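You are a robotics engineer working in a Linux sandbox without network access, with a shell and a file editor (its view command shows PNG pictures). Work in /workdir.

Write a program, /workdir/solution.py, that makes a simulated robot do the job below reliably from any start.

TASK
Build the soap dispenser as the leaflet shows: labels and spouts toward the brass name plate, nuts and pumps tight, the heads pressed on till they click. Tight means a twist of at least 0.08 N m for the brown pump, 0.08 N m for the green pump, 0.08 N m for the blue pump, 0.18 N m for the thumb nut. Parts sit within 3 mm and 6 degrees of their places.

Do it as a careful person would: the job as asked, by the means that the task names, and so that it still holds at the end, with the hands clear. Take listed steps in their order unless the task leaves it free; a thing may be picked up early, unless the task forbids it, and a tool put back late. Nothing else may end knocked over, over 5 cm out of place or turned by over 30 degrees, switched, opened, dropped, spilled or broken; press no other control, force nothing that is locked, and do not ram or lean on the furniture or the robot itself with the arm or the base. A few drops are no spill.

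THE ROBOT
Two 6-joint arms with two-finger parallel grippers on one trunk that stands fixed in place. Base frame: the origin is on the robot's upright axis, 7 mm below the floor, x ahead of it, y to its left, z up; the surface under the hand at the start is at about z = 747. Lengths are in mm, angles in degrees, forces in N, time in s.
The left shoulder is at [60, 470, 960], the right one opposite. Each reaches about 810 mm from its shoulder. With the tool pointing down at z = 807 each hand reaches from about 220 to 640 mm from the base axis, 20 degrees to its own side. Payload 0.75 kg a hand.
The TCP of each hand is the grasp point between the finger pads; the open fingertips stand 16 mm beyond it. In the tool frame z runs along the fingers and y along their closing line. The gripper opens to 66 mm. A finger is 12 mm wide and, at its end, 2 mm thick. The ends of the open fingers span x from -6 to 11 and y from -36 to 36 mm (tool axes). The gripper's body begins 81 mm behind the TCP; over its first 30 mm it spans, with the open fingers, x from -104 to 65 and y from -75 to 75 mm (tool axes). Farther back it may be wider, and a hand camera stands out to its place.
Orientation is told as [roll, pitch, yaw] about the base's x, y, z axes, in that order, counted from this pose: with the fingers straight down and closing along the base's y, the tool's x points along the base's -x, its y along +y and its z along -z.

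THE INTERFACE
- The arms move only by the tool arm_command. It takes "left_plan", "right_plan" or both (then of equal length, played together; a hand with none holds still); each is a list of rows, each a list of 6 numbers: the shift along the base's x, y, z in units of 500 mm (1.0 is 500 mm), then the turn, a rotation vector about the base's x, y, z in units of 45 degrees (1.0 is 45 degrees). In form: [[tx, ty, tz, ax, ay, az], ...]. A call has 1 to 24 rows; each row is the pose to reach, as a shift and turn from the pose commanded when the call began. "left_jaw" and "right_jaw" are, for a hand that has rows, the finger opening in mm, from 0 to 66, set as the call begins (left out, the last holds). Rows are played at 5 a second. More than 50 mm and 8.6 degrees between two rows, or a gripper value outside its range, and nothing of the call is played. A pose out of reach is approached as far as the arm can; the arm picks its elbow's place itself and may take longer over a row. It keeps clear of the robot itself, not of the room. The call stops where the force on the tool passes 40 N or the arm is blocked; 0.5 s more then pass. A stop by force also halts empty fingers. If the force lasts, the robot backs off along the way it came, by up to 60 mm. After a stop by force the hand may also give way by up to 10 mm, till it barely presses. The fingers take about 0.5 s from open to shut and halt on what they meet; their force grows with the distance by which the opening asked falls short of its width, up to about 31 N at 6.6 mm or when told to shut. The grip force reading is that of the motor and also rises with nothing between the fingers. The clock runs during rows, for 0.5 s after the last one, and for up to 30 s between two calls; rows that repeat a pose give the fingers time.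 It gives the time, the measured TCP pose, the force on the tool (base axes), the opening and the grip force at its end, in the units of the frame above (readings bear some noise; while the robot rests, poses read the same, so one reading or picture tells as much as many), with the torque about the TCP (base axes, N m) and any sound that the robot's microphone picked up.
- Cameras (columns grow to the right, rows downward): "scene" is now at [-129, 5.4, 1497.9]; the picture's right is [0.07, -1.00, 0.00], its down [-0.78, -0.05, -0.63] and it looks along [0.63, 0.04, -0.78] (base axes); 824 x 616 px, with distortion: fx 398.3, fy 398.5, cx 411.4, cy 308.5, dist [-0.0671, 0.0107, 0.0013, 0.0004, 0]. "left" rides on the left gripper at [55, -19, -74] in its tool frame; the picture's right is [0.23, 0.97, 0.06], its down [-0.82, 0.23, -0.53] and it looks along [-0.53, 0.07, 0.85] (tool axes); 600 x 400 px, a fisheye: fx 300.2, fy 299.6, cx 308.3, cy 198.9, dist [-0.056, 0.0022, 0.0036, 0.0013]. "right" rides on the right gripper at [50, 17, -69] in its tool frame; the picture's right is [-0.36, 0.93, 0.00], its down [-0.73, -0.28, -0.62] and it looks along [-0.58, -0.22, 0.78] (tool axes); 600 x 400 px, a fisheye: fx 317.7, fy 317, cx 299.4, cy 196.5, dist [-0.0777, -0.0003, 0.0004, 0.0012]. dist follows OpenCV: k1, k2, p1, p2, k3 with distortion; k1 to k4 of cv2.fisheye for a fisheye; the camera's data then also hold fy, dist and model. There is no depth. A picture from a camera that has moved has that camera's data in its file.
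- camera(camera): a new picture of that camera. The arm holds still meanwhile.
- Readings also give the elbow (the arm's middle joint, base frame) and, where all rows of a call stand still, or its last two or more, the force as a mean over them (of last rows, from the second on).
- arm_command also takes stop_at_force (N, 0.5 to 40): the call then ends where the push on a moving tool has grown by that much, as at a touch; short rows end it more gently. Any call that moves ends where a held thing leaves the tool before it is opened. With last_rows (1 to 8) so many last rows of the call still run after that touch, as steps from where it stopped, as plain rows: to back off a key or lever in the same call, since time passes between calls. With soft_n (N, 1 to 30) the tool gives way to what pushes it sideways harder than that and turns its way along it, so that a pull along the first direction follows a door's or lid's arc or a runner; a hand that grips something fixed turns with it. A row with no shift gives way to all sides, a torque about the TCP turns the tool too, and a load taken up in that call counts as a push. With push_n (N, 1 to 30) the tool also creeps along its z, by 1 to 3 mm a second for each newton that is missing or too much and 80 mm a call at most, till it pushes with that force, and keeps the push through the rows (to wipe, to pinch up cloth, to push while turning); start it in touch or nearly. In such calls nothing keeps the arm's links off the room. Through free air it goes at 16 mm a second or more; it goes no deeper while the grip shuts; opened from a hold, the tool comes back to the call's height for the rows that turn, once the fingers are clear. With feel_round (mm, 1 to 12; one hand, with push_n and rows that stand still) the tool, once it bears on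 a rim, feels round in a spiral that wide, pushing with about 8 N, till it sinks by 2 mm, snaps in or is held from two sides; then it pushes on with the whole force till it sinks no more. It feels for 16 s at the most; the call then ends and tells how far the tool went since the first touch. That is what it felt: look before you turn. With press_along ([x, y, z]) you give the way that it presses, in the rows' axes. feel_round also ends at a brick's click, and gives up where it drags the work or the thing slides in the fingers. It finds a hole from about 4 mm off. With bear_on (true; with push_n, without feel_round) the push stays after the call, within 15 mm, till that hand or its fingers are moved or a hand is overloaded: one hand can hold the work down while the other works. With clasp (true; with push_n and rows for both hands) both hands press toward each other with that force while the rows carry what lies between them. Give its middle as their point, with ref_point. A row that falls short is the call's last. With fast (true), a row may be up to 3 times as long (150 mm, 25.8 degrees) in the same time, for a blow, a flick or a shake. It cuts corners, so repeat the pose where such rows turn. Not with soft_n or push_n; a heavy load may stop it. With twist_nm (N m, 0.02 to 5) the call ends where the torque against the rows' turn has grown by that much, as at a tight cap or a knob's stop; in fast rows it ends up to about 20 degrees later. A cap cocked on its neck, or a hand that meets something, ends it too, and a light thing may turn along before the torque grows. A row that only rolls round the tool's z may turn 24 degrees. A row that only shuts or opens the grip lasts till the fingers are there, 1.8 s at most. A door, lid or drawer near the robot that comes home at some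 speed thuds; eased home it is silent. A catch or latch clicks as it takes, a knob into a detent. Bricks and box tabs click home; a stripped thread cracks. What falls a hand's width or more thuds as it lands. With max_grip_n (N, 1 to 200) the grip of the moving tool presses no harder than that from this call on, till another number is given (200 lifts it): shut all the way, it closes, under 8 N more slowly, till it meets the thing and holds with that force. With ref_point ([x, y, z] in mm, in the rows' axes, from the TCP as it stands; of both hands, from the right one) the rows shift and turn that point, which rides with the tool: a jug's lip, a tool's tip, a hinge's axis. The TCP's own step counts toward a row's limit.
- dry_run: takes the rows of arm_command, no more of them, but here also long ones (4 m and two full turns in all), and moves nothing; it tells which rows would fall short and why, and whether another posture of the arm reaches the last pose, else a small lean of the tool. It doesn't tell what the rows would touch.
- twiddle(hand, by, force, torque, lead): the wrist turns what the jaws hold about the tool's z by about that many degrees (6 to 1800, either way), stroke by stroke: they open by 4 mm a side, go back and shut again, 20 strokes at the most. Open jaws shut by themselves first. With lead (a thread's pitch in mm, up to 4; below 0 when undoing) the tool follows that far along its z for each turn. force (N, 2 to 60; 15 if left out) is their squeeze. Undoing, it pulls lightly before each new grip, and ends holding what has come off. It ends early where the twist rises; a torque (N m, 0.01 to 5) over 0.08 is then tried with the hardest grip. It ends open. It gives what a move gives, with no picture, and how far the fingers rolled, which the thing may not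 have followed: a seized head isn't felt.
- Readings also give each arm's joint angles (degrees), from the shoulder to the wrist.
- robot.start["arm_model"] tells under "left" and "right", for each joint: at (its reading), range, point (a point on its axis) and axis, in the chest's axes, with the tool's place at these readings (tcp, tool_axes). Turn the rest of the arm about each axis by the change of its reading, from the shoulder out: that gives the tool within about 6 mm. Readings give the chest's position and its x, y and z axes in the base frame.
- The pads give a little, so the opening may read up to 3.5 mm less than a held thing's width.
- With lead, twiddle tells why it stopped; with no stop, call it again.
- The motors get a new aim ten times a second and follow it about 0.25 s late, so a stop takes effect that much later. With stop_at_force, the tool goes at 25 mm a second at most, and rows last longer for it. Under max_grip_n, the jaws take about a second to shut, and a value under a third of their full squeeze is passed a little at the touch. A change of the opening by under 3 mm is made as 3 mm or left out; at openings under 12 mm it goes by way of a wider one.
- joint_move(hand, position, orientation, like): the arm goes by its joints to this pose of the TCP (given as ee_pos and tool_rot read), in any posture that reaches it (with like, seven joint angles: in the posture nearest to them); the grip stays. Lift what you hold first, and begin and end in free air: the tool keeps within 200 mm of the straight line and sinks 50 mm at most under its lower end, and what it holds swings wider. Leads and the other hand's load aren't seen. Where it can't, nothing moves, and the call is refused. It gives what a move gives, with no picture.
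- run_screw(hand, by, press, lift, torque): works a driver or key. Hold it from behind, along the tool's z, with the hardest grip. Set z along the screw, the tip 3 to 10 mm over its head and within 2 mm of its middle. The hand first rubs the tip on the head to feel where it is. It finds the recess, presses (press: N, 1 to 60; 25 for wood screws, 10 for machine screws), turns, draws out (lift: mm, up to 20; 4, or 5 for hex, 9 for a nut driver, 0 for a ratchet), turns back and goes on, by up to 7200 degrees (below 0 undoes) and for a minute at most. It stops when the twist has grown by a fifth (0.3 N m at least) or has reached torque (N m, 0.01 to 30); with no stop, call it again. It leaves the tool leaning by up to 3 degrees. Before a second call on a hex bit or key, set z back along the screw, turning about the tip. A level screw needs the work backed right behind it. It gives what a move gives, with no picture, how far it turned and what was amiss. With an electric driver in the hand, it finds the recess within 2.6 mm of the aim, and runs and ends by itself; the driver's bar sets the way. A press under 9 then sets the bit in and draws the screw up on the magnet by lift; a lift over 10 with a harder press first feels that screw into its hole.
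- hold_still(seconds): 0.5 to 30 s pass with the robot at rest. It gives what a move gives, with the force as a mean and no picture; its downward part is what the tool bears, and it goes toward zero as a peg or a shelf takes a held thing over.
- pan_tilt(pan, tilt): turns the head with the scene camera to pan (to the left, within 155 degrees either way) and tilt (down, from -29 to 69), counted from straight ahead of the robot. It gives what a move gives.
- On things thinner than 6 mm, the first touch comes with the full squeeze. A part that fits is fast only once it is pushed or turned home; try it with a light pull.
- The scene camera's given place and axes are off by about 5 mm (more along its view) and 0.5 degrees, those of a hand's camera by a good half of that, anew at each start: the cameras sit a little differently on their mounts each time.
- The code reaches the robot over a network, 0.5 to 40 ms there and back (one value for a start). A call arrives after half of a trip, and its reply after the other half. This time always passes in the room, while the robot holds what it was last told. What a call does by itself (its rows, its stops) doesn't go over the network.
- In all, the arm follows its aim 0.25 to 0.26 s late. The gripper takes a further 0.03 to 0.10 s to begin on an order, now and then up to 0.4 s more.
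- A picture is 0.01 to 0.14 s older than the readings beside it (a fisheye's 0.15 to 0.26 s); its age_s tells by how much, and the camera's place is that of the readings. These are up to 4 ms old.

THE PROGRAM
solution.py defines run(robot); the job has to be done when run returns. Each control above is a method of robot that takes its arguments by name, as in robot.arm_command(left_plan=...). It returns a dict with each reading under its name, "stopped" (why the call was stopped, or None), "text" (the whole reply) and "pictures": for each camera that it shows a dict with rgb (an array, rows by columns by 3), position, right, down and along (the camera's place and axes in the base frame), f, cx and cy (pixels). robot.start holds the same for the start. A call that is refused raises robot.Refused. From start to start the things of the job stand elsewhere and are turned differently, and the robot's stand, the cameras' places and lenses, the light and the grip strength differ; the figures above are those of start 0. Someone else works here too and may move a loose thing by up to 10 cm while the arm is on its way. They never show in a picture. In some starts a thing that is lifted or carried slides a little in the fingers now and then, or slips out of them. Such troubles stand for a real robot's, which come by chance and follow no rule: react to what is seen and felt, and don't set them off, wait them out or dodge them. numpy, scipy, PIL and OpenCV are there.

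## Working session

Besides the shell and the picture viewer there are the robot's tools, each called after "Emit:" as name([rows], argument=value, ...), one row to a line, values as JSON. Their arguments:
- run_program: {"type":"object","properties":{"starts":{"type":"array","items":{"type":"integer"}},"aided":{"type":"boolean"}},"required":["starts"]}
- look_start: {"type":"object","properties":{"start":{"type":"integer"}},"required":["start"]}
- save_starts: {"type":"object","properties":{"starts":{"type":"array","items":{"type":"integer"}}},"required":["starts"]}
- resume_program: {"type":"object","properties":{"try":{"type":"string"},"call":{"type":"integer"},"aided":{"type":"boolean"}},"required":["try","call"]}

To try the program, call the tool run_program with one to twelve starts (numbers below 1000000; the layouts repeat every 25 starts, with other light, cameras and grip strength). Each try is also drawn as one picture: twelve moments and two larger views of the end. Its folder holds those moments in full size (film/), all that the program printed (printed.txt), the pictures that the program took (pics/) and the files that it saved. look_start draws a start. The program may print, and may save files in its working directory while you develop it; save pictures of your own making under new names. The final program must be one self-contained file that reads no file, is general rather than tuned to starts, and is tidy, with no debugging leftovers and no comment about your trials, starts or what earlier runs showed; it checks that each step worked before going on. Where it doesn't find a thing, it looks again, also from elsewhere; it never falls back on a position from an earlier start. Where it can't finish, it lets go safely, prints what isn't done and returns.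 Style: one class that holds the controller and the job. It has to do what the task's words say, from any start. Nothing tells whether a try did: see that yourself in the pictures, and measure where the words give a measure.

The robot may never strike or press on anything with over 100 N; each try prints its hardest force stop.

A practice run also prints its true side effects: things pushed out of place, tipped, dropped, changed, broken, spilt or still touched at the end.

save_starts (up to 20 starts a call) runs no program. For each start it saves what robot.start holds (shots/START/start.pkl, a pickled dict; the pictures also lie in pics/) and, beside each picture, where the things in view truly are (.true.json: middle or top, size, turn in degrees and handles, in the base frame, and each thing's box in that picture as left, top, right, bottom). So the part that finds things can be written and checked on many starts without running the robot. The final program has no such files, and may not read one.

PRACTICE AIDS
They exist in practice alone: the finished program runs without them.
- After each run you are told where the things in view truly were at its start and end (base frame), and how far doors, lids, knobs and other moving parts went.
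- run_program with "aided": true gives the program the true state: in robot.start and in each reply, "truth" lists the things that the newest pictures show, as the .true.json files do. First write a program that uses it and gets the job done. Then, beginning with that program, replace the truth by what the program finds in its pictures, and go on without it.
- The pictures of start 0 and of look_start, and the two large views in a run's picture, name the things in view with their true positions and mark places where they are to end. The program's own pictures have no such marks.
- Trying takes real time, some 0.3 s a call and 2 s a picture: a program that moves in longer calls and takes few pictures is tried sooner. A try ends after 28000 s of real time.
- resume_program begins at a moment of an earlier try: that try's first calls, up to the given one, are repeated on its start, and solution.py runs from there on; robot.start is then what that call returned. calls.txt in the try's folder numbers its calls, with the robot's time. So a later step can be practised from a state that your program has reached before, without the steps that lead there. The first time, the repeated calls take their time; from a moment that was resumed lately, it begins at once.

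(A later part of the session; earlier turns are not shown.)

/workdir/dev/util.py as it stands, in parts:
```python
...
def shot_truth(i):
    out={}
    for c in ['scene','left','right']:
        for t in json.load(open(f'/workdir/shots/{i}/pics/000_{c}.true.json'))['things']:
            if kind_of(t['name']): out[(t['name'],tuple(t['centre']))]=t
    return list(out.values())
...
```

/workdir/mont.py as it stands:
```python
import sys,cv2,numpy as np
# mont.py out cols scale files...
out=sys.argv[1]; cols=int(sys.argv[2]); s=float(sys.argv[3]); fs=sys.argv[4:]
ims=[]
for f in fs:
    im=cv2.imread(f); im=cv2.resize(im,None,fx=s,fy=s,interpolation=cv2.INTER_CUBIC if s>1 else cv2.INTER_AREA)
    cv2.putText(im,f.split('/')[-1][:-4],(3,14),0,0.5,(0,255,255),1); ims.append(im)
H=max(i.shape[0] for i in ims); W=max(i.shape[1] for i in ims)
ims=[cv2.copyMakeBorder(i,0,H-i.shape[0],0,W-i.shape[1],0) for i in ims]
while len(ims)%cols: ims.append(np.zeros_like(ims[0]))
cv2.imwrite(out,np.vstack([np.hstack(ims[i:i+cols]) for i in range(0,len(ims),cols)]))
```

```bash
cd /workdir; cat src/55_seeing.py src/10_geometry.py
```

```text
    # Seeing

    def snap(self, arm):
        """A new picture from an arm's camera, or from the scene camera if there is no arm."""
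        name = arm.name if arm else "scene"
        view = make_view(self.robot.camera(camera=name)["pictures"][name])
        view.arm, view.given = arm, view.pose
        self.aim(view)
        self.screen(view)
        camera = arm.camera if arm else self.scene
        spots = grid(range(230, 720, 14), range(-520, 520, 14), [self.table.pose[2, 3]])
        spots = spots[inside(view, project(view, spots))]
        spots = spots[~hidden(self.screens(view), view.pose[:3, 3], spots)]
        if len(spots) > 40 or camera.tint is None:
            tint = tints(sample(view.image, project(view, spots)))
            camera.tint = np.median(tint[tint[:, 2] >= np.percentile(tint[:, 2], 40)], 0)
        appraise(view, camera.tint)
        return view

    def aim(self, view):
        arm = view.arm
        view.pose = self.tool(arm) @ arm.camera.pose if arm else view.given @ self.scene.pose

    def screen(self, view):
        for arm in self.arms:
            arm.fingers.shape = join(*[moved(body, shift(Y * side * self.opening(arm) / 2))
                                       for side, body in FINGERS.items()])
        view.solids = {thing.name: self.solids(thing, 0.7)
                       for thing in self.known() + [arm.fingers for arm in self.arms]}
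        view.solids["deck"] = self.deck

    def screens(self, view, thing=None):
        return np.concatenate([solids for name, solids in view.solids.items()
                               if not thing or name != thing.name])

    def sensitivity(self, view, thing):
        """The step of a thing against the camera, for each error in the estimate."""
        matrix, arm, pivot = np.zeros((6, len(self.covariance))), view.arm, self.pose(thing)[:3, 3]
        matrix[:, thing.slot] = leverage(self.parent(thing), thing.pose, pivot)
        if thing.mounted:
            matrix[:, self.base.slot] = leverage(ROOM, self.base.pose, pivot)
        if not arm:
            matrix[:, self.scene.slot] = -leverage(view.given, self.scene.pose, pivot)
            return matrix
        tool = self.tool(arm)
        matrix[:, arm.camera.slot] = -leverage(tool, arm.camera.pose, pivot)
        if not thing.hand:
            joints = arm.joints + arm.bias
            lever = leverage(arm.root.pose, forward(joints)[2], pivot)
            matrix[:, arm.slot] = -lever @ jacobian(joints)
            matrix[:, arm.root.slot] = -leverage(ROOM, arm.root.pose, pivot)
            matrix[:, arm.slack.slot] = -leverage(tool, arm.slack.pose, pivot)
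        return matrix

    def look(self, arm=None):
        """Takes a picture, follows the known things in it and seeks those that are missing."""
        view = self.snap(arm)
        if arm and not arm.load and self.opening(arm) > 15:
            self.follow(view, arm.fingers)
        sizes = {}
        for thing in self.known():
            thing.fit = 0
            if thing.hand in (None, arm):
                part = visible(view, thing.shape, self.pose(thing), self.screens(view, thing))
                sizes[thing.name] = extent(view, part, self.pose(thing))
        for thing in sorted(self.known(), key=lambda thing: -sizes.get(thing.name, 0)):
            if sizes.get(thing.name, 0) > 8:
                self.judge(view, thing, self.follow(view, thing))
        for thing in self.things:
            for leaning in range(max(thing.upset, 1)):
                if not thing.hand and not thing.mounted and thing.trust < SURE:
                    self.seek(view, thing, leaning)
        cells = carry(self.table.pose, self.cells)
        quality = sight(view, self.screens(view), cells, Z)
        self.unseen *= 1 - 0.9 * quality
        self.bare += quality * sample(view.paints[TABLE], project(view, cells))
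        self.note("look", view)
        return view

    def follow(self, view, thing):
        """Fits a thing near where it is expected. A good fit goes into the estimate."""
        pose, screens = self.pose(thing), self.screens(view, thing)
        matrix, held = self.sensitivity(view, thing), bool(view.arm) and thing is view.arm.load
        doubt = matrix @ self.covariance @ matrix.T + 0.4 ** 2 * np.eye(6)
        sighting = fit_edges(view, thing.shape, pose, pose, doubt, screens)
        scale = view.focal[0] / length(pose[:3, 3] - view.pose[:3, 3])
        blur = np.sqrt(np.trace(doubt[:3, :3]))
        if len(sighting.part.edges) and (sighting.fit < 0.65 or blur * scale > 6):
            play = matrix[:, thing.slot] * self.freedom(thing)
            doubt += play @ play.T + 0.7 ** 2 * np.eye(6)
            jitter, part = np.linalg.cholesky(doubt).T, thinned(sighting.part, 120)
            seeds = nudge(pose, self.random.normal(0, 1.2, (400, 6)) @ jitter)
            best = climb(lambda poses: likeness(view, part, thing.paint, poses), seeds,
                         jitter / 2, self.random)
            other = fit_edges(view, thing.shape, best, pose, doubt, screens)
            if other.fit > sighting.fit + 0.05:
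                sighting = other
        sighting.fit *= sighting.share > 0.2 or length(gap(sighting.pose, pose)) < 4
        sighting.fit **= 0.55 if held else 1  # a load is out of focus and in the shade
        if sighting.fit > GOOD_FIT:
            if not held or self.changed(view, sighting):
                self.absorb(view, thing, sighting)
        elif blur > 11 or scale < 0.5 or colouring(view, sighting.part, pose, BLACK) > -0.5:
            sighting.share = 0
        return sighting

    def changed(self, view, sighting):
        """Whether a hand's load shows in a new place. The same sight twice tells nothing more."""
        arm = view.arm
        points = sighting.part.edges[:, :3] * (Z if arm.load.round else 1)
        if arm.sighted is not None:
            now, before = project(view, carry(np.array([sighting.pose, view.pose @ arm.sighted]),
                                              points))
            if length(now - before).mean() < 1.5:
                return False
            self.note("slid", arm.load, length(now - before).mean())
            self.loosen(arm.load, self.freedom(arm.load) / 2)
        arm.sighted = invert(view.pose) @ sighting.pose
        return True

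    def absorb(self, view, thing, sighting):
        """The filter's update. A thing that is far from where it should be has been moved,
        if it can move that way; otherwise the sighting counts less."""
        weights, force = edge_pull(view, sighting.part.edges, sighting.pose, 1)
        relative, offset = invert(view.pose) @ sighting.pose, np.zeros(len(self.covariance))
        for stage in range(6):
            matrix = self.sensitivity(view, thing)
            miss = gap(view.pose @ relative, self.pose(thing)) + matrix @ offset
            doubt = matrix @ self.covariance @ matrix.T
            damping = np.linalg.inv(np.eye(6) + weights @ doubt)
            pull = damping @ (force + weights @ miss)
            surprise = pull @ doubt @ pull / 20
            if surprise > 1 and stage == 0:
                self.note("jump", thing, sighting.pose, pull @ doubt @ pull, *miss)
                own = np.linalg.solve(matrix[:, thing.slot], miss)
                self.loosen(thing, (0.5 + 2 * abs(own)) * np.minimum(self.freedom(thing), 1))
            elif surprise > 1 and stage < 3 and thing.paint != BLACK:
                self.note("odd", thing, int(20 * surprise))
                weights, force = weights / (2 * surprise), force / (2 * surprise)
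            else:
                step = self.covariance @ matrix.T @ pull
                self.correct(step - offset)
                self.aim(view)
                offset = step
        link = matrix @ self.covariance
        self.covariance -= link.T @ (damping @ weights + weights @ damping.T) / 2 @ link
        self.screen(view)

    def judge(self, view, thing, sighting):
        """Notes how well a thing suits the picture, and which way its mark faces."""
        thing.fit = sighting.fit
        if sighting.fit <= GOOD_FIT and sighting.share > 0.6:
            thing.trust *= 0 if sighting.fit < POOR_FIT else 0.8 if thing.trust < SURE else 1
        if sighting.fit > GOOD_FIT:
            thing.trust = max(thing.trust, sighting.worth)
            thing.votes += [marking(view, thing.shape, thing.paint, self.pose(thing) @ twin,
                                    self.screens(view, thing)) for twin in thing.twins]
            best = thing.votes.argmax()
            thing.pose, thing.votes = thing.pose @ thing.twins[best], np.roll(thing.votes, -best)

    def stances(self, thing, leaning):
        """Poses in which to look for a thing: its usual one, or any after an upset."""
        rests = thing.rests if thing.upset else thing.rests[:1]
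        if leaning:
            rests = turn(self.random.normal(0, 22, (300, 3))) @ self.random.choice(rests, 300)
            rests = shift(110 * Z * self.random.random((300, 1)) ** 6) @ grounded(thing.shape, rests)
        elif thing is self.bar:
            rests = shift(np.outer((14, 0)[:1 + thing.found], Z))
        return self.table.pose @ rests

    def seek(self, view, thing, leaning):
        """Searches the picture for a thing, flat on the table or leaning on something."""
        others = [other for other in without(self.known(), [thing]) if other.trust]
        blanked = blank(view, [(other.shape, self.pose(other), other.paint) for other in others
                               if other.paint in (thing.paint, *PAINTS[thing.paint][2])])
        screens = np.concatenate([self.deck] + [view.solids[other.name] for other in others])
        taken = np.concatenate([self.deck] + [self.solids(other, -1) for other in others
                                              if other.trust > SURE])
        middle = thing.shape.skin[thing.shape.skin[:, 7] == thing.paint, :3].mean(0)
        size = length(thing.shape.skin[:, :3] - middle).mean()
        jitter = np.diag(np.repeat([2 + size / 10, min(500 / size, 30)], 3)
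                         * (1, 1, leaning, leaning / 2, leaning / 2, 1))
        doubt = np.diag((5, 5, 6, 6, 6, 5) if thing.upset else (5, 5, 3, 1, 1, 5)) ** 2
        coarse, best = moved(thinned(thing.shape, 130), shift(-middle)), None
        yaws = (-120, -60) if thing is self.leaflet else (0, 360)
        seeds = guesses(blanked, thing, self.stances(thing, leaning), yaws, screens,
                        self.random) @ shift(middle)
        for _ in range(6 if thing.upset else 3):
            if len(seeds) < 20 or (best and best.fit > 0.7 + 0.1 * thing.upset):
                break
            pose = climb(lambda poses: likeness(blanked, coarse, thing.paint, poses)
                         * in_area(poses[..., :3, 3]), seeds, jitter, self.random)
            seeds = seeds[(length(seeds[:, :3, 3] - pose[:3, 3]) > 20 + size)
                          | (seeds[:, :3, 2] @ pose[:3, 2] < (0.7 if thing.upset else -1))]
            overlap = np.mean(clearance(taken, carry(pose, coarse.skin[:, :3])) < 0)
            pose = pose @ shift(-middle)
            sighting = fit_edges(blanked, thing.shape, pose, pose, doubt, self.screens(view, thing))
            sighting.worth *= 1 - 0.1 * leaning - 0.05 * (pose[2, 2] < thing.rests[0, 2, 2] - 0.5)
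            self.note("seek", thing, pose, sighting.fit, sighting.share, sighting.worth, overlap,
                      slant(pose[:3, 2]) / 100)
            if (sighting.fit * min(0.5 + sighting.share, 1) > GOOD_FIT + 0.05 * leaning
                    and sighting.share > 0.4 and overlap < 0.1
                    and sighting.worth > (best.worth if best else 0)):
                best, start = sighting, pose
        if best and best.worth > thing.trust + 0.04:
            tipped = 8 if leaning else 2 if thing.upset else 0.25
            self.assume(thing, start, (30, 30, tipped, tipped, tipped, 15), under=self.table)
            thing.votes[:] = 0
            self.absorb(view, thing, best)
            self.judge(view, thing, best)

    def note(self, *what):
        pass

"""Builds the soap dispenser: bottles, lock bar, thumb nuts, pumps and heads.

The parts are found by colour and fitted by their edges. One Kalman filter holds their poses
together with the errors of the arms and cameras, and every picture refines it. Each part is
looked at before it is gripped, in the hand, and in its place.

Lengths are in mm and angles in degrees. A pose is a 4x4 matrix, a step is a shift and a
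rotation vector. Most helpers also take stacks of them.
"""
from functools import reduce
from types import SimpleNamespace as Record

import cv2
import numpy as np
from scipy.spatial.transform import Rotation

X, Y, Z = np.eye(3)
ROOM = np.eye(4)
DOWN = np.diag([-1.0, 1.0, -1.0, 1.0])


def without(things, others):
    return [thing for thing in things if thing.name not in [other.name for other in others]]


def altered(record, **changes):
    return Record(**{**vars(record), **changes})


# Geometry

def length(vector):
    return np.linalg.norm(vector, axis=-1)


def unit(vector):
    return vector / np.maximum(length(vector), 1e-9)[..., None]


def shift(position):
    pose = np.tile(np.eye(4), np.shape(position)[:-1] + (1, 1))
    pose[..., :3, 3] = position
    return pose


def turn(axis, angle=1.0):
    vector = np.radians(axis * np.asarray(angle, float)[..., None])
    size = length(vector)[..., None, None]
    skew = np.cross(np.eye(3), unit(vector)[..., None, :])
    pose = shift(0 * vector)
    pose[..., :3, :3] += np.sin(size) * skew + (1 - np.cos(size)) * skew @ skew
    return pose


def invert(pose):
    return np.linalg.inv(pose)


def carry(pose, points):
    """Points of the pose's own frame, in the frame that holds the pose."""
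    points = np.asarray(points, float)
    origin = pose[..., :3, 3] if points.ndim == 1 else pose[..., None, :3, 3]
    return points @ np.swapaxes(pose[..., :3, :3], -1, -2) + origin


def nudge(pose, step):
    step = np.asarray(step, float)
    moved = turn(step[..., 3:]) @ pose
    moved[..., :3, 3] = pose[..., :3, 3] + step[..., :3]
    return moved


def gap(goal, pose):
    """The step that nudges the pose to the goal."""
    rotation = Rotation.from_matrix(goal[:3, :3] @ pose[:3, :3].T)
    return np.r_[goal[:3, 3] - pose[:3, 3], rotation.as_rotvec(degrees=True)]


def leverage(parent, pose, pivot):
    """Turns a step of a pose within its parent into a step about a pivot in the room."""
    axes = parent[:3, :3]
    matrix = np.kron(np.eye(2), axes)
    matrix[:3, 3:] = np.radians(np.cross(axes.T, pivot - carry(parent, pose[:3, 3]))).T
    return matrix


def heading(vector):
    return np.degrees(np.arctan2(vector[..., 1], vector[..., 0]))


def slant(vector):
    """Angle between a unit vector and straight up."""
    return np.degrees(np.arccos(np.clip(vector[..., 2], -1, 1)))


def grid(*axes):
    return np.stack(np.meshgrid(*axes, indexing="ij"), -1).reshape(-1, len(axes)).astype(float)


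# Arm kinematics, in the shoulder's frame. The joints are waist, shoulder, elbow, forearm roll,
# wrist bend and wrist roll; with all of them at zero the arm points straight up.

UPPER_ARM, FOREARM, HAND = 305.9, 300.0, 199.7
LOWEST = np.array([-120, -50, 17, -165, 16, -165])
HIGHEST = np.array([120, 80, 148, 165, 119, 165])
GIVE = np.array([0.3, 0.2, 0.2, 1.5, 1, 3])  # degrees for a newton metre


def forward(joints):
    """Elbow, wrist centre and tool pose."""
    waist, shoulder, elbow, roll, bend, spin = np.moveaxis(joints, -1, 0)
    upper = turn(Z, waist) @ turn(Y, shoulder) @ shift(Z * UPPER_ARM)
    fore = upper @ turn(Y, elbow) @ shift(Z * FOREARM)
    tool = fore @ turn(Z, roll) @ turn(Y, bend) @ turn(Z, spin) @ shift(Z * HAND)
    return upper[..., :3, 3], fore[..., :3, 3], tool


def inverse(tool):
    """Joints for a tool pose, with the elbow up and the wrist bent forward."""
    wrist = carry(tool, -Z * HAND)
    span = length(wrist)
    cosine = (span ** 2 - UPPER_ARM ** 2 - FOREARM ** 2) / (2 * UPPER_ARM * FOREARM)
    elbow = np.arccos(np.clip(cosine, -1, 1))
    inner = np.arctan2(FOREARM * np.sin(elbow), UPPER_ARM + FOREARM * np.cos(elbow))
    waist, elbow = heading(wrist), np.degrees(elbow)
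    shoulder = slant(unit(wrist)) - np.degrees(inner)
    hand = turn(Y, -shoulder - elbow) @ turn(Z, -waist) @ tool
    along, back = hand[..., :3, 2], hand[..., 2, :3] * (-1, 1, 1)
    return np.stack([waist, shoulder, elbow, heading(along), slant(along), heading(back)], -1)


def jacobian(joints):
    """The tool's step for a degree of each joint."""
    poses = forward(joints + 0.01 * np.eye(7, 6))[2]
    return np.array([gap(pose, poses[6]) for pose in poses[:6]]).T / 0.01


def headroom(joints):
    """How far the joints are from their limits; negative beyond them."""
    return np.minimum(joints - LOWEST, HIGHEST - joints).min(-1)


def through(corners):
    """A path through these postures, in steps that each fit into one row."""
    path = [corners[0]]
    for start, end in zip(corners, corners[1:]):
        poses = forward(np.linspace(start, end, 5))[2]
        steps = np.array([gap(*pair) for pair in zip(poses[1:], poses)]).reshape(4, 2, 3)
        count = int(np.ceil(4 * np.max(length(steps) / (38, 6.5))))
        path += list(np.linspace(start, end, count + 1)[1:])
    return np.array(path + [corners[-1]])


def friction(joints):
    """Half the dead band of each joint's drive, and the lead that makes up for its sag."""
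    elbow, wrist, tool = forward(joints)
    spans = np.array([elbow, wrist - elbow, tool[:3, 3] - wrist]) @ turn(Z, joints[0])[:3, 0]
    upper, lower = np.array([[18.6, 11.25, 3.5], [0, 11.25, 3.5]]) @ spans / 1000
    band = np.array([0.14, 0.05 + 0.11 * abs(upper), 0.22, 0.15, 0.15, 0.06])
    return band, np.array([0, -0.14 * upper, -0.2 * lower, 0, 0, 0])


def commanded(joints, lag):
    """The pose that has to be commanded for the joints to trail it by this lag."""
    return forward(joints + lag + friction(joints)[1])[2]
```

```bash
cd /workdir; for s in 2 6; do echo "== $s"; tail -5 runs/035_start$s/printed.txt | cut -c1-300; ./lg 035_start$s 30 | grep -v -e ' seek ' | head -70; done
```

```text
== 2
[32] right st:64 gH:75 bH:12 1N:65 2N:61
[36] right lf:54
[38] right lf:47 base:67 bar:78
[40] jump leaflet [412.61 1.17 1.19 1.73 0.7 -3.99 0.09]
[40] odd leaflet 329
[40] odd leaflet 36
[40] right lf:58 base:81 rB:77 rP:77 gH:69 bH:72 1N:65
[44] right lf:32 base:81 st:53 gP:67 bH:76 1N:88 2N:70
[49] left base:78 rB:76 gB:72 bB:60 rP:59
[52] scene lf:?29 base:77 st:66 bar:82 rB:66 gB:71 bB:67 rP:79
[55] right lf:?0 st:64 rP:45
[58] right lf:?0 st:72 bH:81 1N:68
[60] right lf:?0 st:71 rP:77 bP:76 gH:58
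Trouble: there is no place within reach for the base
[60] TROUBLE choose_drag < place_base
[60] checkpoint trouble60
Trouble: there is no place within reach for the base
[60] TROUBLE choose_drag < place_base
[60] checkpoint trouble60
Trouble: there is no place within reach for the base
[60] TROUBLE choose_drag < place_base
[60] checkpoint trouble60
Trouble: there is no place within reach for the base
[60] TROUBLE choose_drag < place_base
[60] checkpoint trouble60
Trouble: there is no place within reach for the base
[60] TROUBLE choose_drag < place_base
[60] checkpoint trouble60
Trouble: there is no place within reach for the base
[60] TROUBLE choose_drag < place_base
[60] checkpoint trouble60
Trouble: there is no place within reach for the base
[60] TROUBLE choose_drag < place_base
[60] checkpoint trouble60
Trouble: there is no place within reach for the base
[60] TROUBLE choose_drag < place_base
[60] checkpoint trouble60
Trouble: there is no place within reach for the base
[60] TROUBLE choose_drag < place_base
[60] checkpoint trouble60
[63] scene lf:?30 base:78 st:67 bar:82 rB:64 gB:70 bB:66 rP:79 bP:49
Not done: brown bottle, green bottle, blue bottle, lock bar, first nut, second nut, brown pump, green pump, blue pump, brown head, green head, blue head
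[63] VERDICT 0 done worst [0 0] 
calls 63 real 652 sim 209.2 cpu 167
== 6
[30] right lf:86 base:63 st:68 gB:6 bB:73 rP:74 gP:34 rH:76 gH:58 1N:57 2N:77
[33] right base:75 st:56 rB:75 bB:27 rP:75 gP:69 bP:48 rH:74 gH:65 1N:79 2N:57
[33] site 116.0 [-60. 90. 0.] 2.4 645.1
[33] move pump stand right 2.1 [ 455. -540. 738.5] 48 0.1 [-0.1 -0.02 80. ]
[36] right lf:81 base:63 st:76 bar:70 rB:88 gB:67 bB:70 rP:83 bP:72 gH:72 bH:68
[39] right lf:81 base:62 st:80 bar:76 gB:79 bB:69 rP:84 bP:71 gH:72
[44] gripped pump stand 47.5 [-0.75 0.03 -1.12 -0.13 0.01 0.07]
[48] right lf:80 base:68 st:88 bar:68 rB:89 gB:63 bB:57 rP:86 gH:68 bH:73
[51] right st:87 rP:82
[57] right st:78 rP:88
[57] move brown pump right 5.3 [ 275. -180. 753.71] 32 0.4 [ 0. 0. 70.]
[59] right base:53 rP:63 gH:67
[63] right rP:57
[69] gripped brown pump 31.0 [-0.52 0.54 0.32 0.01 0.1 -0.05]
[73] right base:55 rP:72 gH:66
[75] right lf:91 base:52 gB:90 bB:43 rP:67 gP:82 gH:68 1N:74 2N:85
[80] right lf:92 base:67 gB:91 bB:68 rP:60 gP:84 rH:71 gH:71 1N:74 2N:82
[80] move blue pump right 5.2 [ 485. -405. 753.73] 32 26.8 [ 0. 0. 70.]
[82] jump blue pump [388.84 7.11 -18.2 1.24 -0.2 -0.17 5.65]
[82] right bP:61
Trouble: the blue pump isn't where it was
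[82] TROUBLE confirm < grasp < pick < relay < set_aside < clear_way < place_base
[82] checkpoint trouble82
[85] right bP:63
[85] site 116.0 [-60. 90. 0.] 2.4 646.4
[85] move blue pump right 5.1 [ 470. -345. 753.65] 32 20.3 [ 0. 0. 70.]
[87] right bP:63
[90] right bP:58
[97] gripped blue pump 30.6 [-4.16 -1.84 -2.6 0.41 -0.63 0.03]
[101] right bP:68
[104] right st:67 bP:71 bH:90
[109] jump blue pump [ 30.11 -16.25 -8.73 1.63 0.14 0.5 -0.03]
[109] right st:69 bP:60 bH:90
[109] move pump stand right 0.9 [ 557.63 -276.48 738.45] 48 9.2 [ 0. 0. 70.]
[111] right st:77 bP:67
[114] right st:78 bP:62
[116] gripped pump stand 47.5 [-0.39 -0.96 0.69 -0.04 -0.02 0.34]
[120] right st:85 bP:68
[123] right lf:65 base:76 st:88 bar:80 bB:56 bP:68 gH:59
[129] right lf:75 base:64 st:79 bar:76 bB:69 bP:61 gH:71
[129] move base right 1.0 [451.65 97.87 737.99] 14 9.1 [ 0. 0. 70.]
[131] right lf:71 base:63 st:56 bB:59 gH:78 2N:67
[134] right lf:76 base:58 st:58 bB:76 gH:75
[136] gripped base 13.7 [-0.26 -0.63 -0.89 0.1 0.11 0. ]
[141] right lf:88 base:25 st:61 bar:89 bB:60 gH:65
[141] site 0.0 [-75. 60. 0.] 3.1 649.1
[141] move base left 1.3 [410.35 128.23 738.03] 14 8.9 [ 0. 0. 70.]
[146] left lf:85 base:27 rP:4 gP:42 bP:19 gH:72 bH:49 1N:81
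[148] left lf:87 base:33 gP:33 bP:20 bH:39 1N:78
Trouble: the grip missed the base
[151] TROUBLE shut < grasp < slide < place_base
[151] checkpoint trouble151
[155] left lf:85 base:48 rP:7 gP:44 bP:25 gH:73 bH:51 1N:78
[155] site 0.0 [-75. 60. 0.] 3.2 649.3
[155] move base left 1.1 [410.34 128.2 737.99] 14 8.9 [ 0. 0. 70.]
[157] left lf:85 base:27 bB:3 rP:17 gP:44 bP:37 gH:77 bH:51 1N:79
[162] left lf:88 base:31 gP:36 bP:26 bH:44 1N:82
Trouble: the grip missed the base
[164] TROUBLE shut < grasp < slide < place_base
[164] checkpoint trouble164
[168] left lf:86 base:25 bB:6 rP:36 gP:48 bP:35 gH:73 bH:59 1N:80
[168] site 0.0 [-75. 60. 0.] 3.2 649.4
[168] move base left 1.0 [410.36 128.19 737.98] 14 9.0 [ 0. 0. 70.]
[170] left lf:85 base:29 bB:12 rP:18 gP:46 bP:32 gH:72 bH:48 1N:75
[172] left lf:87 base:26 gP:36 bP:14 bH:48 1N:82
Trouble: the grip missed the base
[175] TROUBLE shut < grasp < slide < place_base
[175] checkpoint trouble175
[179] left lf:85 base:27 bB:12 rP:20 gP:46 bP:28 gH:76 bH:47 1N:77
[179] site 0.0 [-75. 60. 0.] 3.5 649.3
```

```bash
cd /workdir; ./lg 035_start2 0 60 | head -80; ls runs/035_start2 runs/035_start2/o; cat dev/util.py | head -120
```

```text
[5] seek base [397. 50. 741.] [77 94 77 0 0]
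[5] seek pump stand [ 634. -290. 740.] [64 82 64 0 0]
[5] seek lock bar [874. 500. 755.] [40 99 40 0 0]
[5] seek brown bottle [639. 48. 741.] [67 89 67 0 0]
[5] seek green bottle [570. 248. 740.] [70 93 70 0 0]
[5] seek blue bottle [630. 444. 739.] [68 94 68 0 0]
[5] seek brown pump [651. -63. 756.] [77 78 73 0 90]
[5] seek green pump [ 385. -166. 756.] [66 99 66 0 90]
[5] seek green pump [904. 149. 756.] [43 99 42 0 90]
[5] seek blue pump [900. 181. 756.] [44 99 43 0 90]
[5] seek brown head [370. -93. 741.] [75 98 61 0 0]
[5] seek green head [ 450. -129. 741.] [69 99 55 0 0]
[5] seek blue head [ 502. -206. 741.] [76 97 59 0 0]
[5] seek first nut [ 503. -318. 740.] [88 99 62 0 0]
[5] seek second nut [ 423. -375. 740.] [87 99 63 0 0]
[5] scene base:77 st:65 rB:68 gB:71 bB:69 rP:77 gP:66 rH:76 gH:69 bH:76 1N:88 2N:88
[8] seek lock bar [272. 310. 755.] [76 81 76 0 0]
[8] seek green head [ 446. -126. 740.] [64 99 61 0 0]
[8] left base:83 st:80 bar:77 gB:68 rP:88 gP:69 rH:69 gH:62
[12] seek leaflet [ 250. -194. 741.] [59 90 59 0 0]
[12] left lf:60 base:72 st:67 rP:77 gP:70 rH:71 gH:67 bH:75
[14] left lf:51 base:68 bar:89 rB:59 gB:74
[19] seek green head [ 444. -124. 740.] [69 90 56 0 0]
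[19] seek green head [ 445. -125. 740.] [69 87 52 0 0]
[19] left lf:15 base:82 st:71 bar:69 rB:86 gB:77 rP:84 gH:70 bH:75 1N:87
[23] jump blue bottle [44.88 2.47 -1.38 0.68 -0.51 -0.25 -6.6 ]
[23] seek green head [ 444. -125. 740.] [63 87 46 0 0]
[23] left base:76 st:64 bar:84 rB:80 gB:67 bB:64 rP:79 gH:67 bH:54
[26] left base:47 bar:80 gB:78
[32] right st:64 gH:75 bH:12 1N:65 2N:61
[36] seek leaflet [ 156. -270. 742.] [47 65 47 16 0]
[36] right lf:54
[38] right lf:47 base:67 bar:78
[40] jump leaflet [412.61 1.17 1.19 1.73 0.7 -3.99 0.09]
[40] odd leaflet 329
[40] odd leaflet 36
[40] seek leaflet [223. -26. 741.] [42 88 42 0 0]
[40] seek blue pump [749. -76. 756.] [41 96 41 0 90]
[40] right lf:58 base:81 rB:77 rP:77 gH:69 bH:72 1N:65
[44] seek leaflet [ 245. -167. 741.] [41 41 38 0 0]
[44] right lf:32 base:81 st:53 gP:67 bH:76 1N:88 2N:70
[49] left base:78 rB:76 gB:72 bB:60 rP:59
[52] seek blue pump [895. 185. 755.] [43 99 42 0 90]
[52] scene lf:?29 base:77 st:66 bar:82 rB:66 gB:71 bB:67 rP:79
[55] right lf:?0 st:64 rP:45
[58] right lf:?0 st:72 bH:81 1N:68
[60] seek blue pump [ 708. -345. 756.] [75 71 75 0 90]
[60] right lf:?0 st:71 rP:77 bP:76 gH:58
Trouble: there is no place within reach for the base
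[60] TROUBLE choose_drag < place_base
[60] checkpoint trouble60
Trouble: there is no place within reach for the base
[60] TROUBLE choose_drag < place_base
[60] checkpoint trouble60
Trouble: there is no place within reach for the base
[60] TROUBLE choose_drag < place_base
[60] checkpoint trouble60
Trouble: there is no place within reach for the base
[60] TROUBLE choose_drag < place_base
[60] checkpoint trouble60
Trouble: there is no place within reach for the base
[60] TROUBLE choose_drag < place_base
[60] checkpoint trouble60
Trouble: there is no place within reach for the base
[60] TROUBLE choose_drag < place_base
[60] checkpoint trouble60
Trouble: there is no place within reach for the base
[60] TROUBLE choose_drag < place_base
[60] checkpoint trouble60
Trouble: there is no place within reach for the base
[60] TROUBLE choose_drag < place_base
[60] checkpoint trouble60
Trouble: there is no place within reach for the base
[60] TROUBLE choose_drag < place_base
[60] checkpoint trouble60
runs/035_start2:
calls.txt
dev.txt
film
film.png
log.pkl
looks.pkl
o
pics
printed.txt
solution.py
start.pkl
trouble60.pkl

runs/035_start2/o:
0005.jpg
0008.jpg
0012.jpg
0014.jpg
0019.jpg
0023.jpg
0026.jpg
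0032.jpg
0036.jpg
0038.jpg
0040.jpg
0044.jpg
0049.jpg
0052.jpg
0055.jpg
0058.jpg
0060.jpg
0063.jpg
import sys; sys.path.insert(0,'/workdir')
from main import *
import pickle,json,os,glob,time
np.set_printoptions(precision=2,suppress=True,linewidth=200)
def rtool(o,h):
    T=shift(o[h+'_ee_pos']); T[:3,:3]=Rotation.from_euler('xyz',o[h+'_tool_rot'],degrees=True).as_matrix(); return T@DOWN
def kind_of(n):
    for k,v in [('base','base'),('bottle','bottle'),('lock','bar'),('nut','nut'),('head','head'),('stand','stand'),('pump','pump'),('rest','rest'),('leaflet','leaflet')]:
        if k in n: return v
def colour_of(n): return {'brown':BROWN,'green':GREEN,'blue':BLUE}.get(n.split()[0])
def true_pose(t,yaw=None):
    k=kind_of(t['name']); c=np.array(t['centre']); z=c[2]-t['size'][2]/2; yaw=t['yaw'] if yaw is None else yaw
    if k=='pump' and t['tilt']>45: return shift(c)@turn(Z,yaw)@turn(Y,90)@shift(Z*31)
    if k=='pump': return shift(c+Z*31)
    return shift([c[0],c[1],z])@turn(Z,yaw)@shift(Y*11.5*(k=='head'))
def shot_truth(i):
    out={}
    for c in ['scene','left','right']:
        for t in json.load(open(f'/workdir/shots/{i}/pics/000_{c}.true.json'))['things']:
            if kind_of(t['name']): out[(t['name'],tuple(t['centre']))]=t
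    return list(out.values())
def shape_of(t):
    k=kind_of(t['name']); c=colour_of(t['name'])
    return dict(base=make_base,bar=make_bar,stand=make_stand,nut=make_nut,bottle=lambda:make_bottle(c),pump=lambda:make_pump(c),head=lambda:make_head(c),leaflet=make_leaflet)[k]()
PAL=np.array([(150,190,210),(255,255,255),(255,0,255),(110,80,80),(0,0,0),(0,255,255),(0,140,255),(0,0,180),(0,180,0),(255,60,0)],np.uint8)
def paintmap(v):
    im=PAL[np.where(v.paints[TABLE]>0,0,v.paints.argmax(0))]; im[(v.paints[BROWN]>0)&(v.paints[WOOD]>0)]=(80,80,255); im[v.paints.max(0)<=0]=(128,128,128); return im
def overlay(d,v,S=1.5,gamma=.75):
    im=cv2.resize((255*(v.image[...,::-1]/255)**gamma).astype(np.uint8),None,fx=S,fy=S,interpolation=cv2.INTER_CUBIC)
    for t in d.known():
        P=d.pose(t); b=visible(v,t.shape,P,d.screens(v,t))
        if not len(b.edges): continue
        uv=trace(v,b.edges,P)[1]
        for p in uv: cv2.circle(im,tuple(((p+.5)*S*16-8).astype(int)),12,(0,0,255) if not t.trust else (0,255,255),-1,cv2.LINE_AA,4)
        cv2.putText(im,f'{t.fit:.2f}',tuple((uv.min(0)*S).astype(int)),0,.4,(255,0,255))
    return im
def compare(d,truth,shiftz=True):
    out=[]; E=[]
    for t in d.things:
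        c=[u for u in truth if kind_of(u['name'])==t.kind and (t.kind=='nut' or colour_of(u['name']) in(None,t.paint))]
        if not c: continue
        if not t.found: out.append(f'{t.name}:MISSING'); continue
        P=d.pose(t); c.sort(key=lambda u:length(np.array(u['centre'])-P[:3,3])); u=c[0]
        if t.kind=='pump': e=np.r_[carry(P,-31*Z)-u['centre'],0]
        elif t.kind=='leaflet': e=np.r_[carry(P,[0,96.5,132.5])-u['centre'],(heading(P[:3,0])-u['yaw']+180)%360-180]
        else:
            g=gap(P,true_pose(u)); m={'nut':1e-9,'bar':180,'stand':180}.get(t.kind,360); e=np.r_[g[:3],(g[5]+m/2)%m-m/2]
        E.append((t,e))
    med=np.median([e[:3] for t,e in E],0) if E else 0
    return out,med,[(t,e-np.r_[med,0]) for t,e in E]
def short(t):
    w=t.name.split(); return {'brown':'r','green':'g','blue':'b','first':'1','second':'2'}.get(w[0],'')+{'bottle':'B','pump':'P','head':'H','nut':'N','leaflet':'lf','base':'base','stand':'st','bar':'bar'}[w[-1]]+':'
def upgrade(d):
    new=Dispenser(Record(start=pickle.load(open('/workdir/shots/0/start.pkl','rb'))))
    for a,b in zip(d.frames+d.arms,new.frames+new.arms):
        for k,v in vars(b).items():
            if k not in vars(a) or k in('grips','shape','fitting','places','rests','twins'): setattr(a,k,v)
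    for k,v in vars(new).items(): vars(d).setdefault(k,v)
    d.parts=d.bottles+[d.bar]+d.nuts+d.pumps+d.heads
    for b,p,h in zip(d.bottles,d.pumps,d.heads): p.support,h.support=b,p
    if d.home is None and d.ceiling==70:
        d.home=d.stand.pose; d.fixtures=np.r_[d.fixtures,placed(BAR_REST,d.bar.pose)]
        for t in d.things: t.trust=t.trust or .7
def load(path):
    n,truth,state=pickle.load(open(path if path[0]=='/' else f'/workdir/runs/{path}','rb'))
    d=Dispenser.__new__(Dispenser); vars(d).update(state); upgrade(d)
    return d,truth
def topmap(d,path='/workdir/v/a.png',extra=(),S=.8):
    W,H=int(1500*S),int(900*S); im=np.full((H,W,3),255,np.uint8)
    px=lambda p:(int((750-p[1])*S),int((900-p[0])*S))
    for c,b in zip(d.cells,d.bare): cv2.circle(im,px(c),int(7*S),(200,235,245) if b>.3 else (200,200,200) if b<-.3 else (245,245,245),-1)
    for a in d.arms: cv2.circle(im,px(a.shoulder[:3,3]),int(555*S),(0,200,0)); cv2.circle(im,px(a.shoulder[:3,3]),8,(0,0,0),-1); cv2.circle(im,px(d.tool(a)[:3,3]),6,(0,0,255),2)
    for t in d.known():
        P=d.pose(t); sk=t.shape.skin; pts=carry(P,sk[:,:3])
        for i in np.argsort(pts[:,2]): cv2.circle(im,px(pts[i]),2,[int(v) for v in PAL[int(sk[i,7])]*.9],-1)
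        cv2.putText(im,short(t),px(P[:3,3]),0,.4,(0,0,0))
    for p in extra: cv2.circle(im,px(p),2,(0,0,255),-1)
    cv2.imwrite(path,im)
def picture(f):
    p=json.load(open(f[:-3]+'json')); p['rgb']=cv2.imread(f)[...,::-1].copy(); return p
class Replay:
    """serves the logged replies and pictures of a run"""
    def __init__(s,run):
        s.log=pickle.load(open(f'/workdir/runs/{run}/log.pkl','rb')); s.pics=sorted(f for f in glob.glob(f'/workdir/runs/{run}/pics/*.png') if '/000_' not in f)
        s.pics.sort(key=lambda f:int(os.path.basename(f).split('_')[0]))
        k=sum(l[1]=='camera' for l in s.log); s.pics=s.pics[-k:]
        n=int(run.split('start')[1]); f=f'/workdir/runs/{run}/start.pkl'
        s.start=pickle.load(open(f if os.path.exists(f) else f'/workdir/shots/{n}/start.pkl','rb')); s.i=s.j=0
    def __getattr__(s,name):
        def f(**k):
            n,nm,kk,o=s.log[s.i]; s.i+=1
            if nm=='camera': o=dict(o,pictures={kk['camera']:picture(s.pics[s.j])}); s.j+=1
            return o
        return f
def replay(run,cls=Dispenser,d=None,upto=1e9):
    r=Replay(run)
    if d is None: d=cls(r)
    d.robot=r
    while r.i<len(r.log) and r.log[r.i][0]<=upto:
        n,nm,k,o=r.log[r.i]; r.n=n
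        if nm=='camera': d.look({a.name:a for a in d.arms}.get(k['camera']))
        else: d.call(nm)
    return d
def looks(run):
    """{call: loader} for every look of a run"""
    f=open(f'/workdir/runs/{run}/looks.pkl','rb'); L=[]
    while f.peek(1): L.append(pickle.load(f))
    pics=sorted(glob.glob(f'/workdir/runs/{run}/pics/*.png'),key=lambda f:int(os.path.basename(f).split('_')[0]))[-len(L):]
    def get(l,p):
        v=make_view(picture(p)); v.pose=l[2]; appraise(v,l[5]); v.things=l[3]; v.tools=l[4]; v.cam=l[1]
        v.solids={n:placed(shape_of(dict(name=n)).solids,P,.7) for n,P in l[3].items()}
        for i,(T,o) in enumerate(l[4]): v.solids[i]=placed(join(*[moved(b,shift(Y*s*o/2)) for s,b in FINGERS.items()]).solids,T,.7)
        v.screens=lambda name:np.concatenate([s for n,s in v.solids.items() if n!=name])
        return v
    return {l[0]:(lambda l=l,p=p:get(l,p)) for l,p in zip(L,pics)}
def surveyed(i):
    d,truth=load(sorted(glob.glob(f'/workdir/runs/*_start{i}/survey.pkl'))[-1])
    for t in d.things: t.trust=.7
    for a in d.arms: vars(a).setdefault('stiction',np.ones(6))
    return d
```

```bash
cd /workdir; python dev/calls.py 035_start6 134 142 'dispenser base' 2>&1 | cut -c1-400 | head -40; cat dev/calls.py
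```

```text
134 cam right [([461.0, 60.0, 801.0], -96.0, 0)]
135 r 235.7 4 [-2.2, 0.9, -21.4, 0.3, 0.5, 0.1] pos [447.9, -44.7, 815.7] F [1.5, 1.2, 3.2] op 27.7  
136 r 237.0 3 [0.0, 0.0, 0.0, 0.0, 0.0, 0.0] pos [448.0, -44.9, 815.4] F [-0.9, -0.9, 2.9] op 13.7  
137 r 240.3 14 [-35.5, 55.3, 2.5, 2.0, -0.5, -12.3] pos [445.6, -23.9, 812.5] F [-2.9, -16.7, 4.5] op 13.7  
138 r 241.9 5 [34.4, -31.8, 5.5, -0.5, -0.6, -3.7] pos [445.4, -24.4, 812.8] F [7.5, 9.9, 3.8] op 13.7  
139 r 243.2 3 [0.0, 0.0, 0.0, 0.0, 0.0, 0.0] pos [445.5, -24.0, 812.5] F [6.8, 7.8, -0.7] op 27.7  
140 r 245.2 7 [0.0, -1.1, 82.7, 0.8, -0.9, -0.6] pos [443.8, -26.9, 882.5] F [1.5, 0.8, -4.5] op 27.7  
141 cam right [([458.0, 76.0, 801.0], -97.0, 0)]
142 r 252.6 12 [-2.5, -352.5, 142.5, -2.4, 7.2, -29.9] pos [449.6, -372.6, 1043.4] F [10.8, 2.7, 1.3] op 27.7  
from util import *
run,a,b=sys.argv[1],int(sys.argv[2]),int(sys.argv[3]); name=sys.argv[4] if len(sys.argv)>4 else '#'
for n,nm,k,o in pickle.load(open(f'/workdir/runs/{run}/log.pkl','rb')):
    if a<=n<=b:
        h='left' if 'left_plan' in k or k.get('camera')=='left' else 'right'
        if nm=='camera': print(n,'cam',h,[(t['centre'],t['yaw'],t['tilt']) for t in o.get('truth',[]) if t['name']==name]); continue
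        P=np.array(k[h+'_plan'])*np.repeat([500,45],3)
        print(n,h[0],o['t'],len(P),P[-1].round(1).tolist(),'pos',o[h+'_ee_pos'],'F',o[h+'_force'],'op',o[h+'_opening'],o.get('heard') or '',(o['stopped'] or '')[:60])
```

```bash
cd /workdir; python - <<'E'
import sys; sys.path.insert(0,'dev')
from util import *
for i in range(25):
    try: print(i,[(t['centre'],t['yaw'],t['size']) for t in shot_truth(i) if 'leaf' in t['name']])
    except Exception as e: print(i,e)
E
python mont.py v/a.png 2 0.7 runs/035_start2/o/0005.jpg runs/035_start2/o/0012.jpg runs/035_start2/o/0014.jpg runs/035_start2/o/0063.jpg
```

```text
0 [([654.0, 155.0, 879.0], -82.0, [420.0, 193.0, 265.0])]
1 []
2 []
3 []
4 [([728.0, 102.0, 881.0], -78.0, [420.0, 193.0, 265.0])]
5 []
6 [([713.0, 189.0, 873.0], -87.0, [420.0, 193.0, 265.0])]
7 []
8 []
9 []
10 []
11 []
12 []
13 [([758.0, 167.0, 882.0], -71.0, [420.0, 193.0, 265.0])]
14 []
15 []
16 []
17 [([690.0, -18.0, 872.0], -89.0, [420.0, 193.0, 265.0])]
18 [([754.0, -101.0, 874.0], -88.0, [420.0, 193.0, 265.0])]
19 []
20 [([755.0, 264.0, 870.0], -79.0, [420.0, 193.0, 265.0])]
21 []
22 []
23 []
24 []
```

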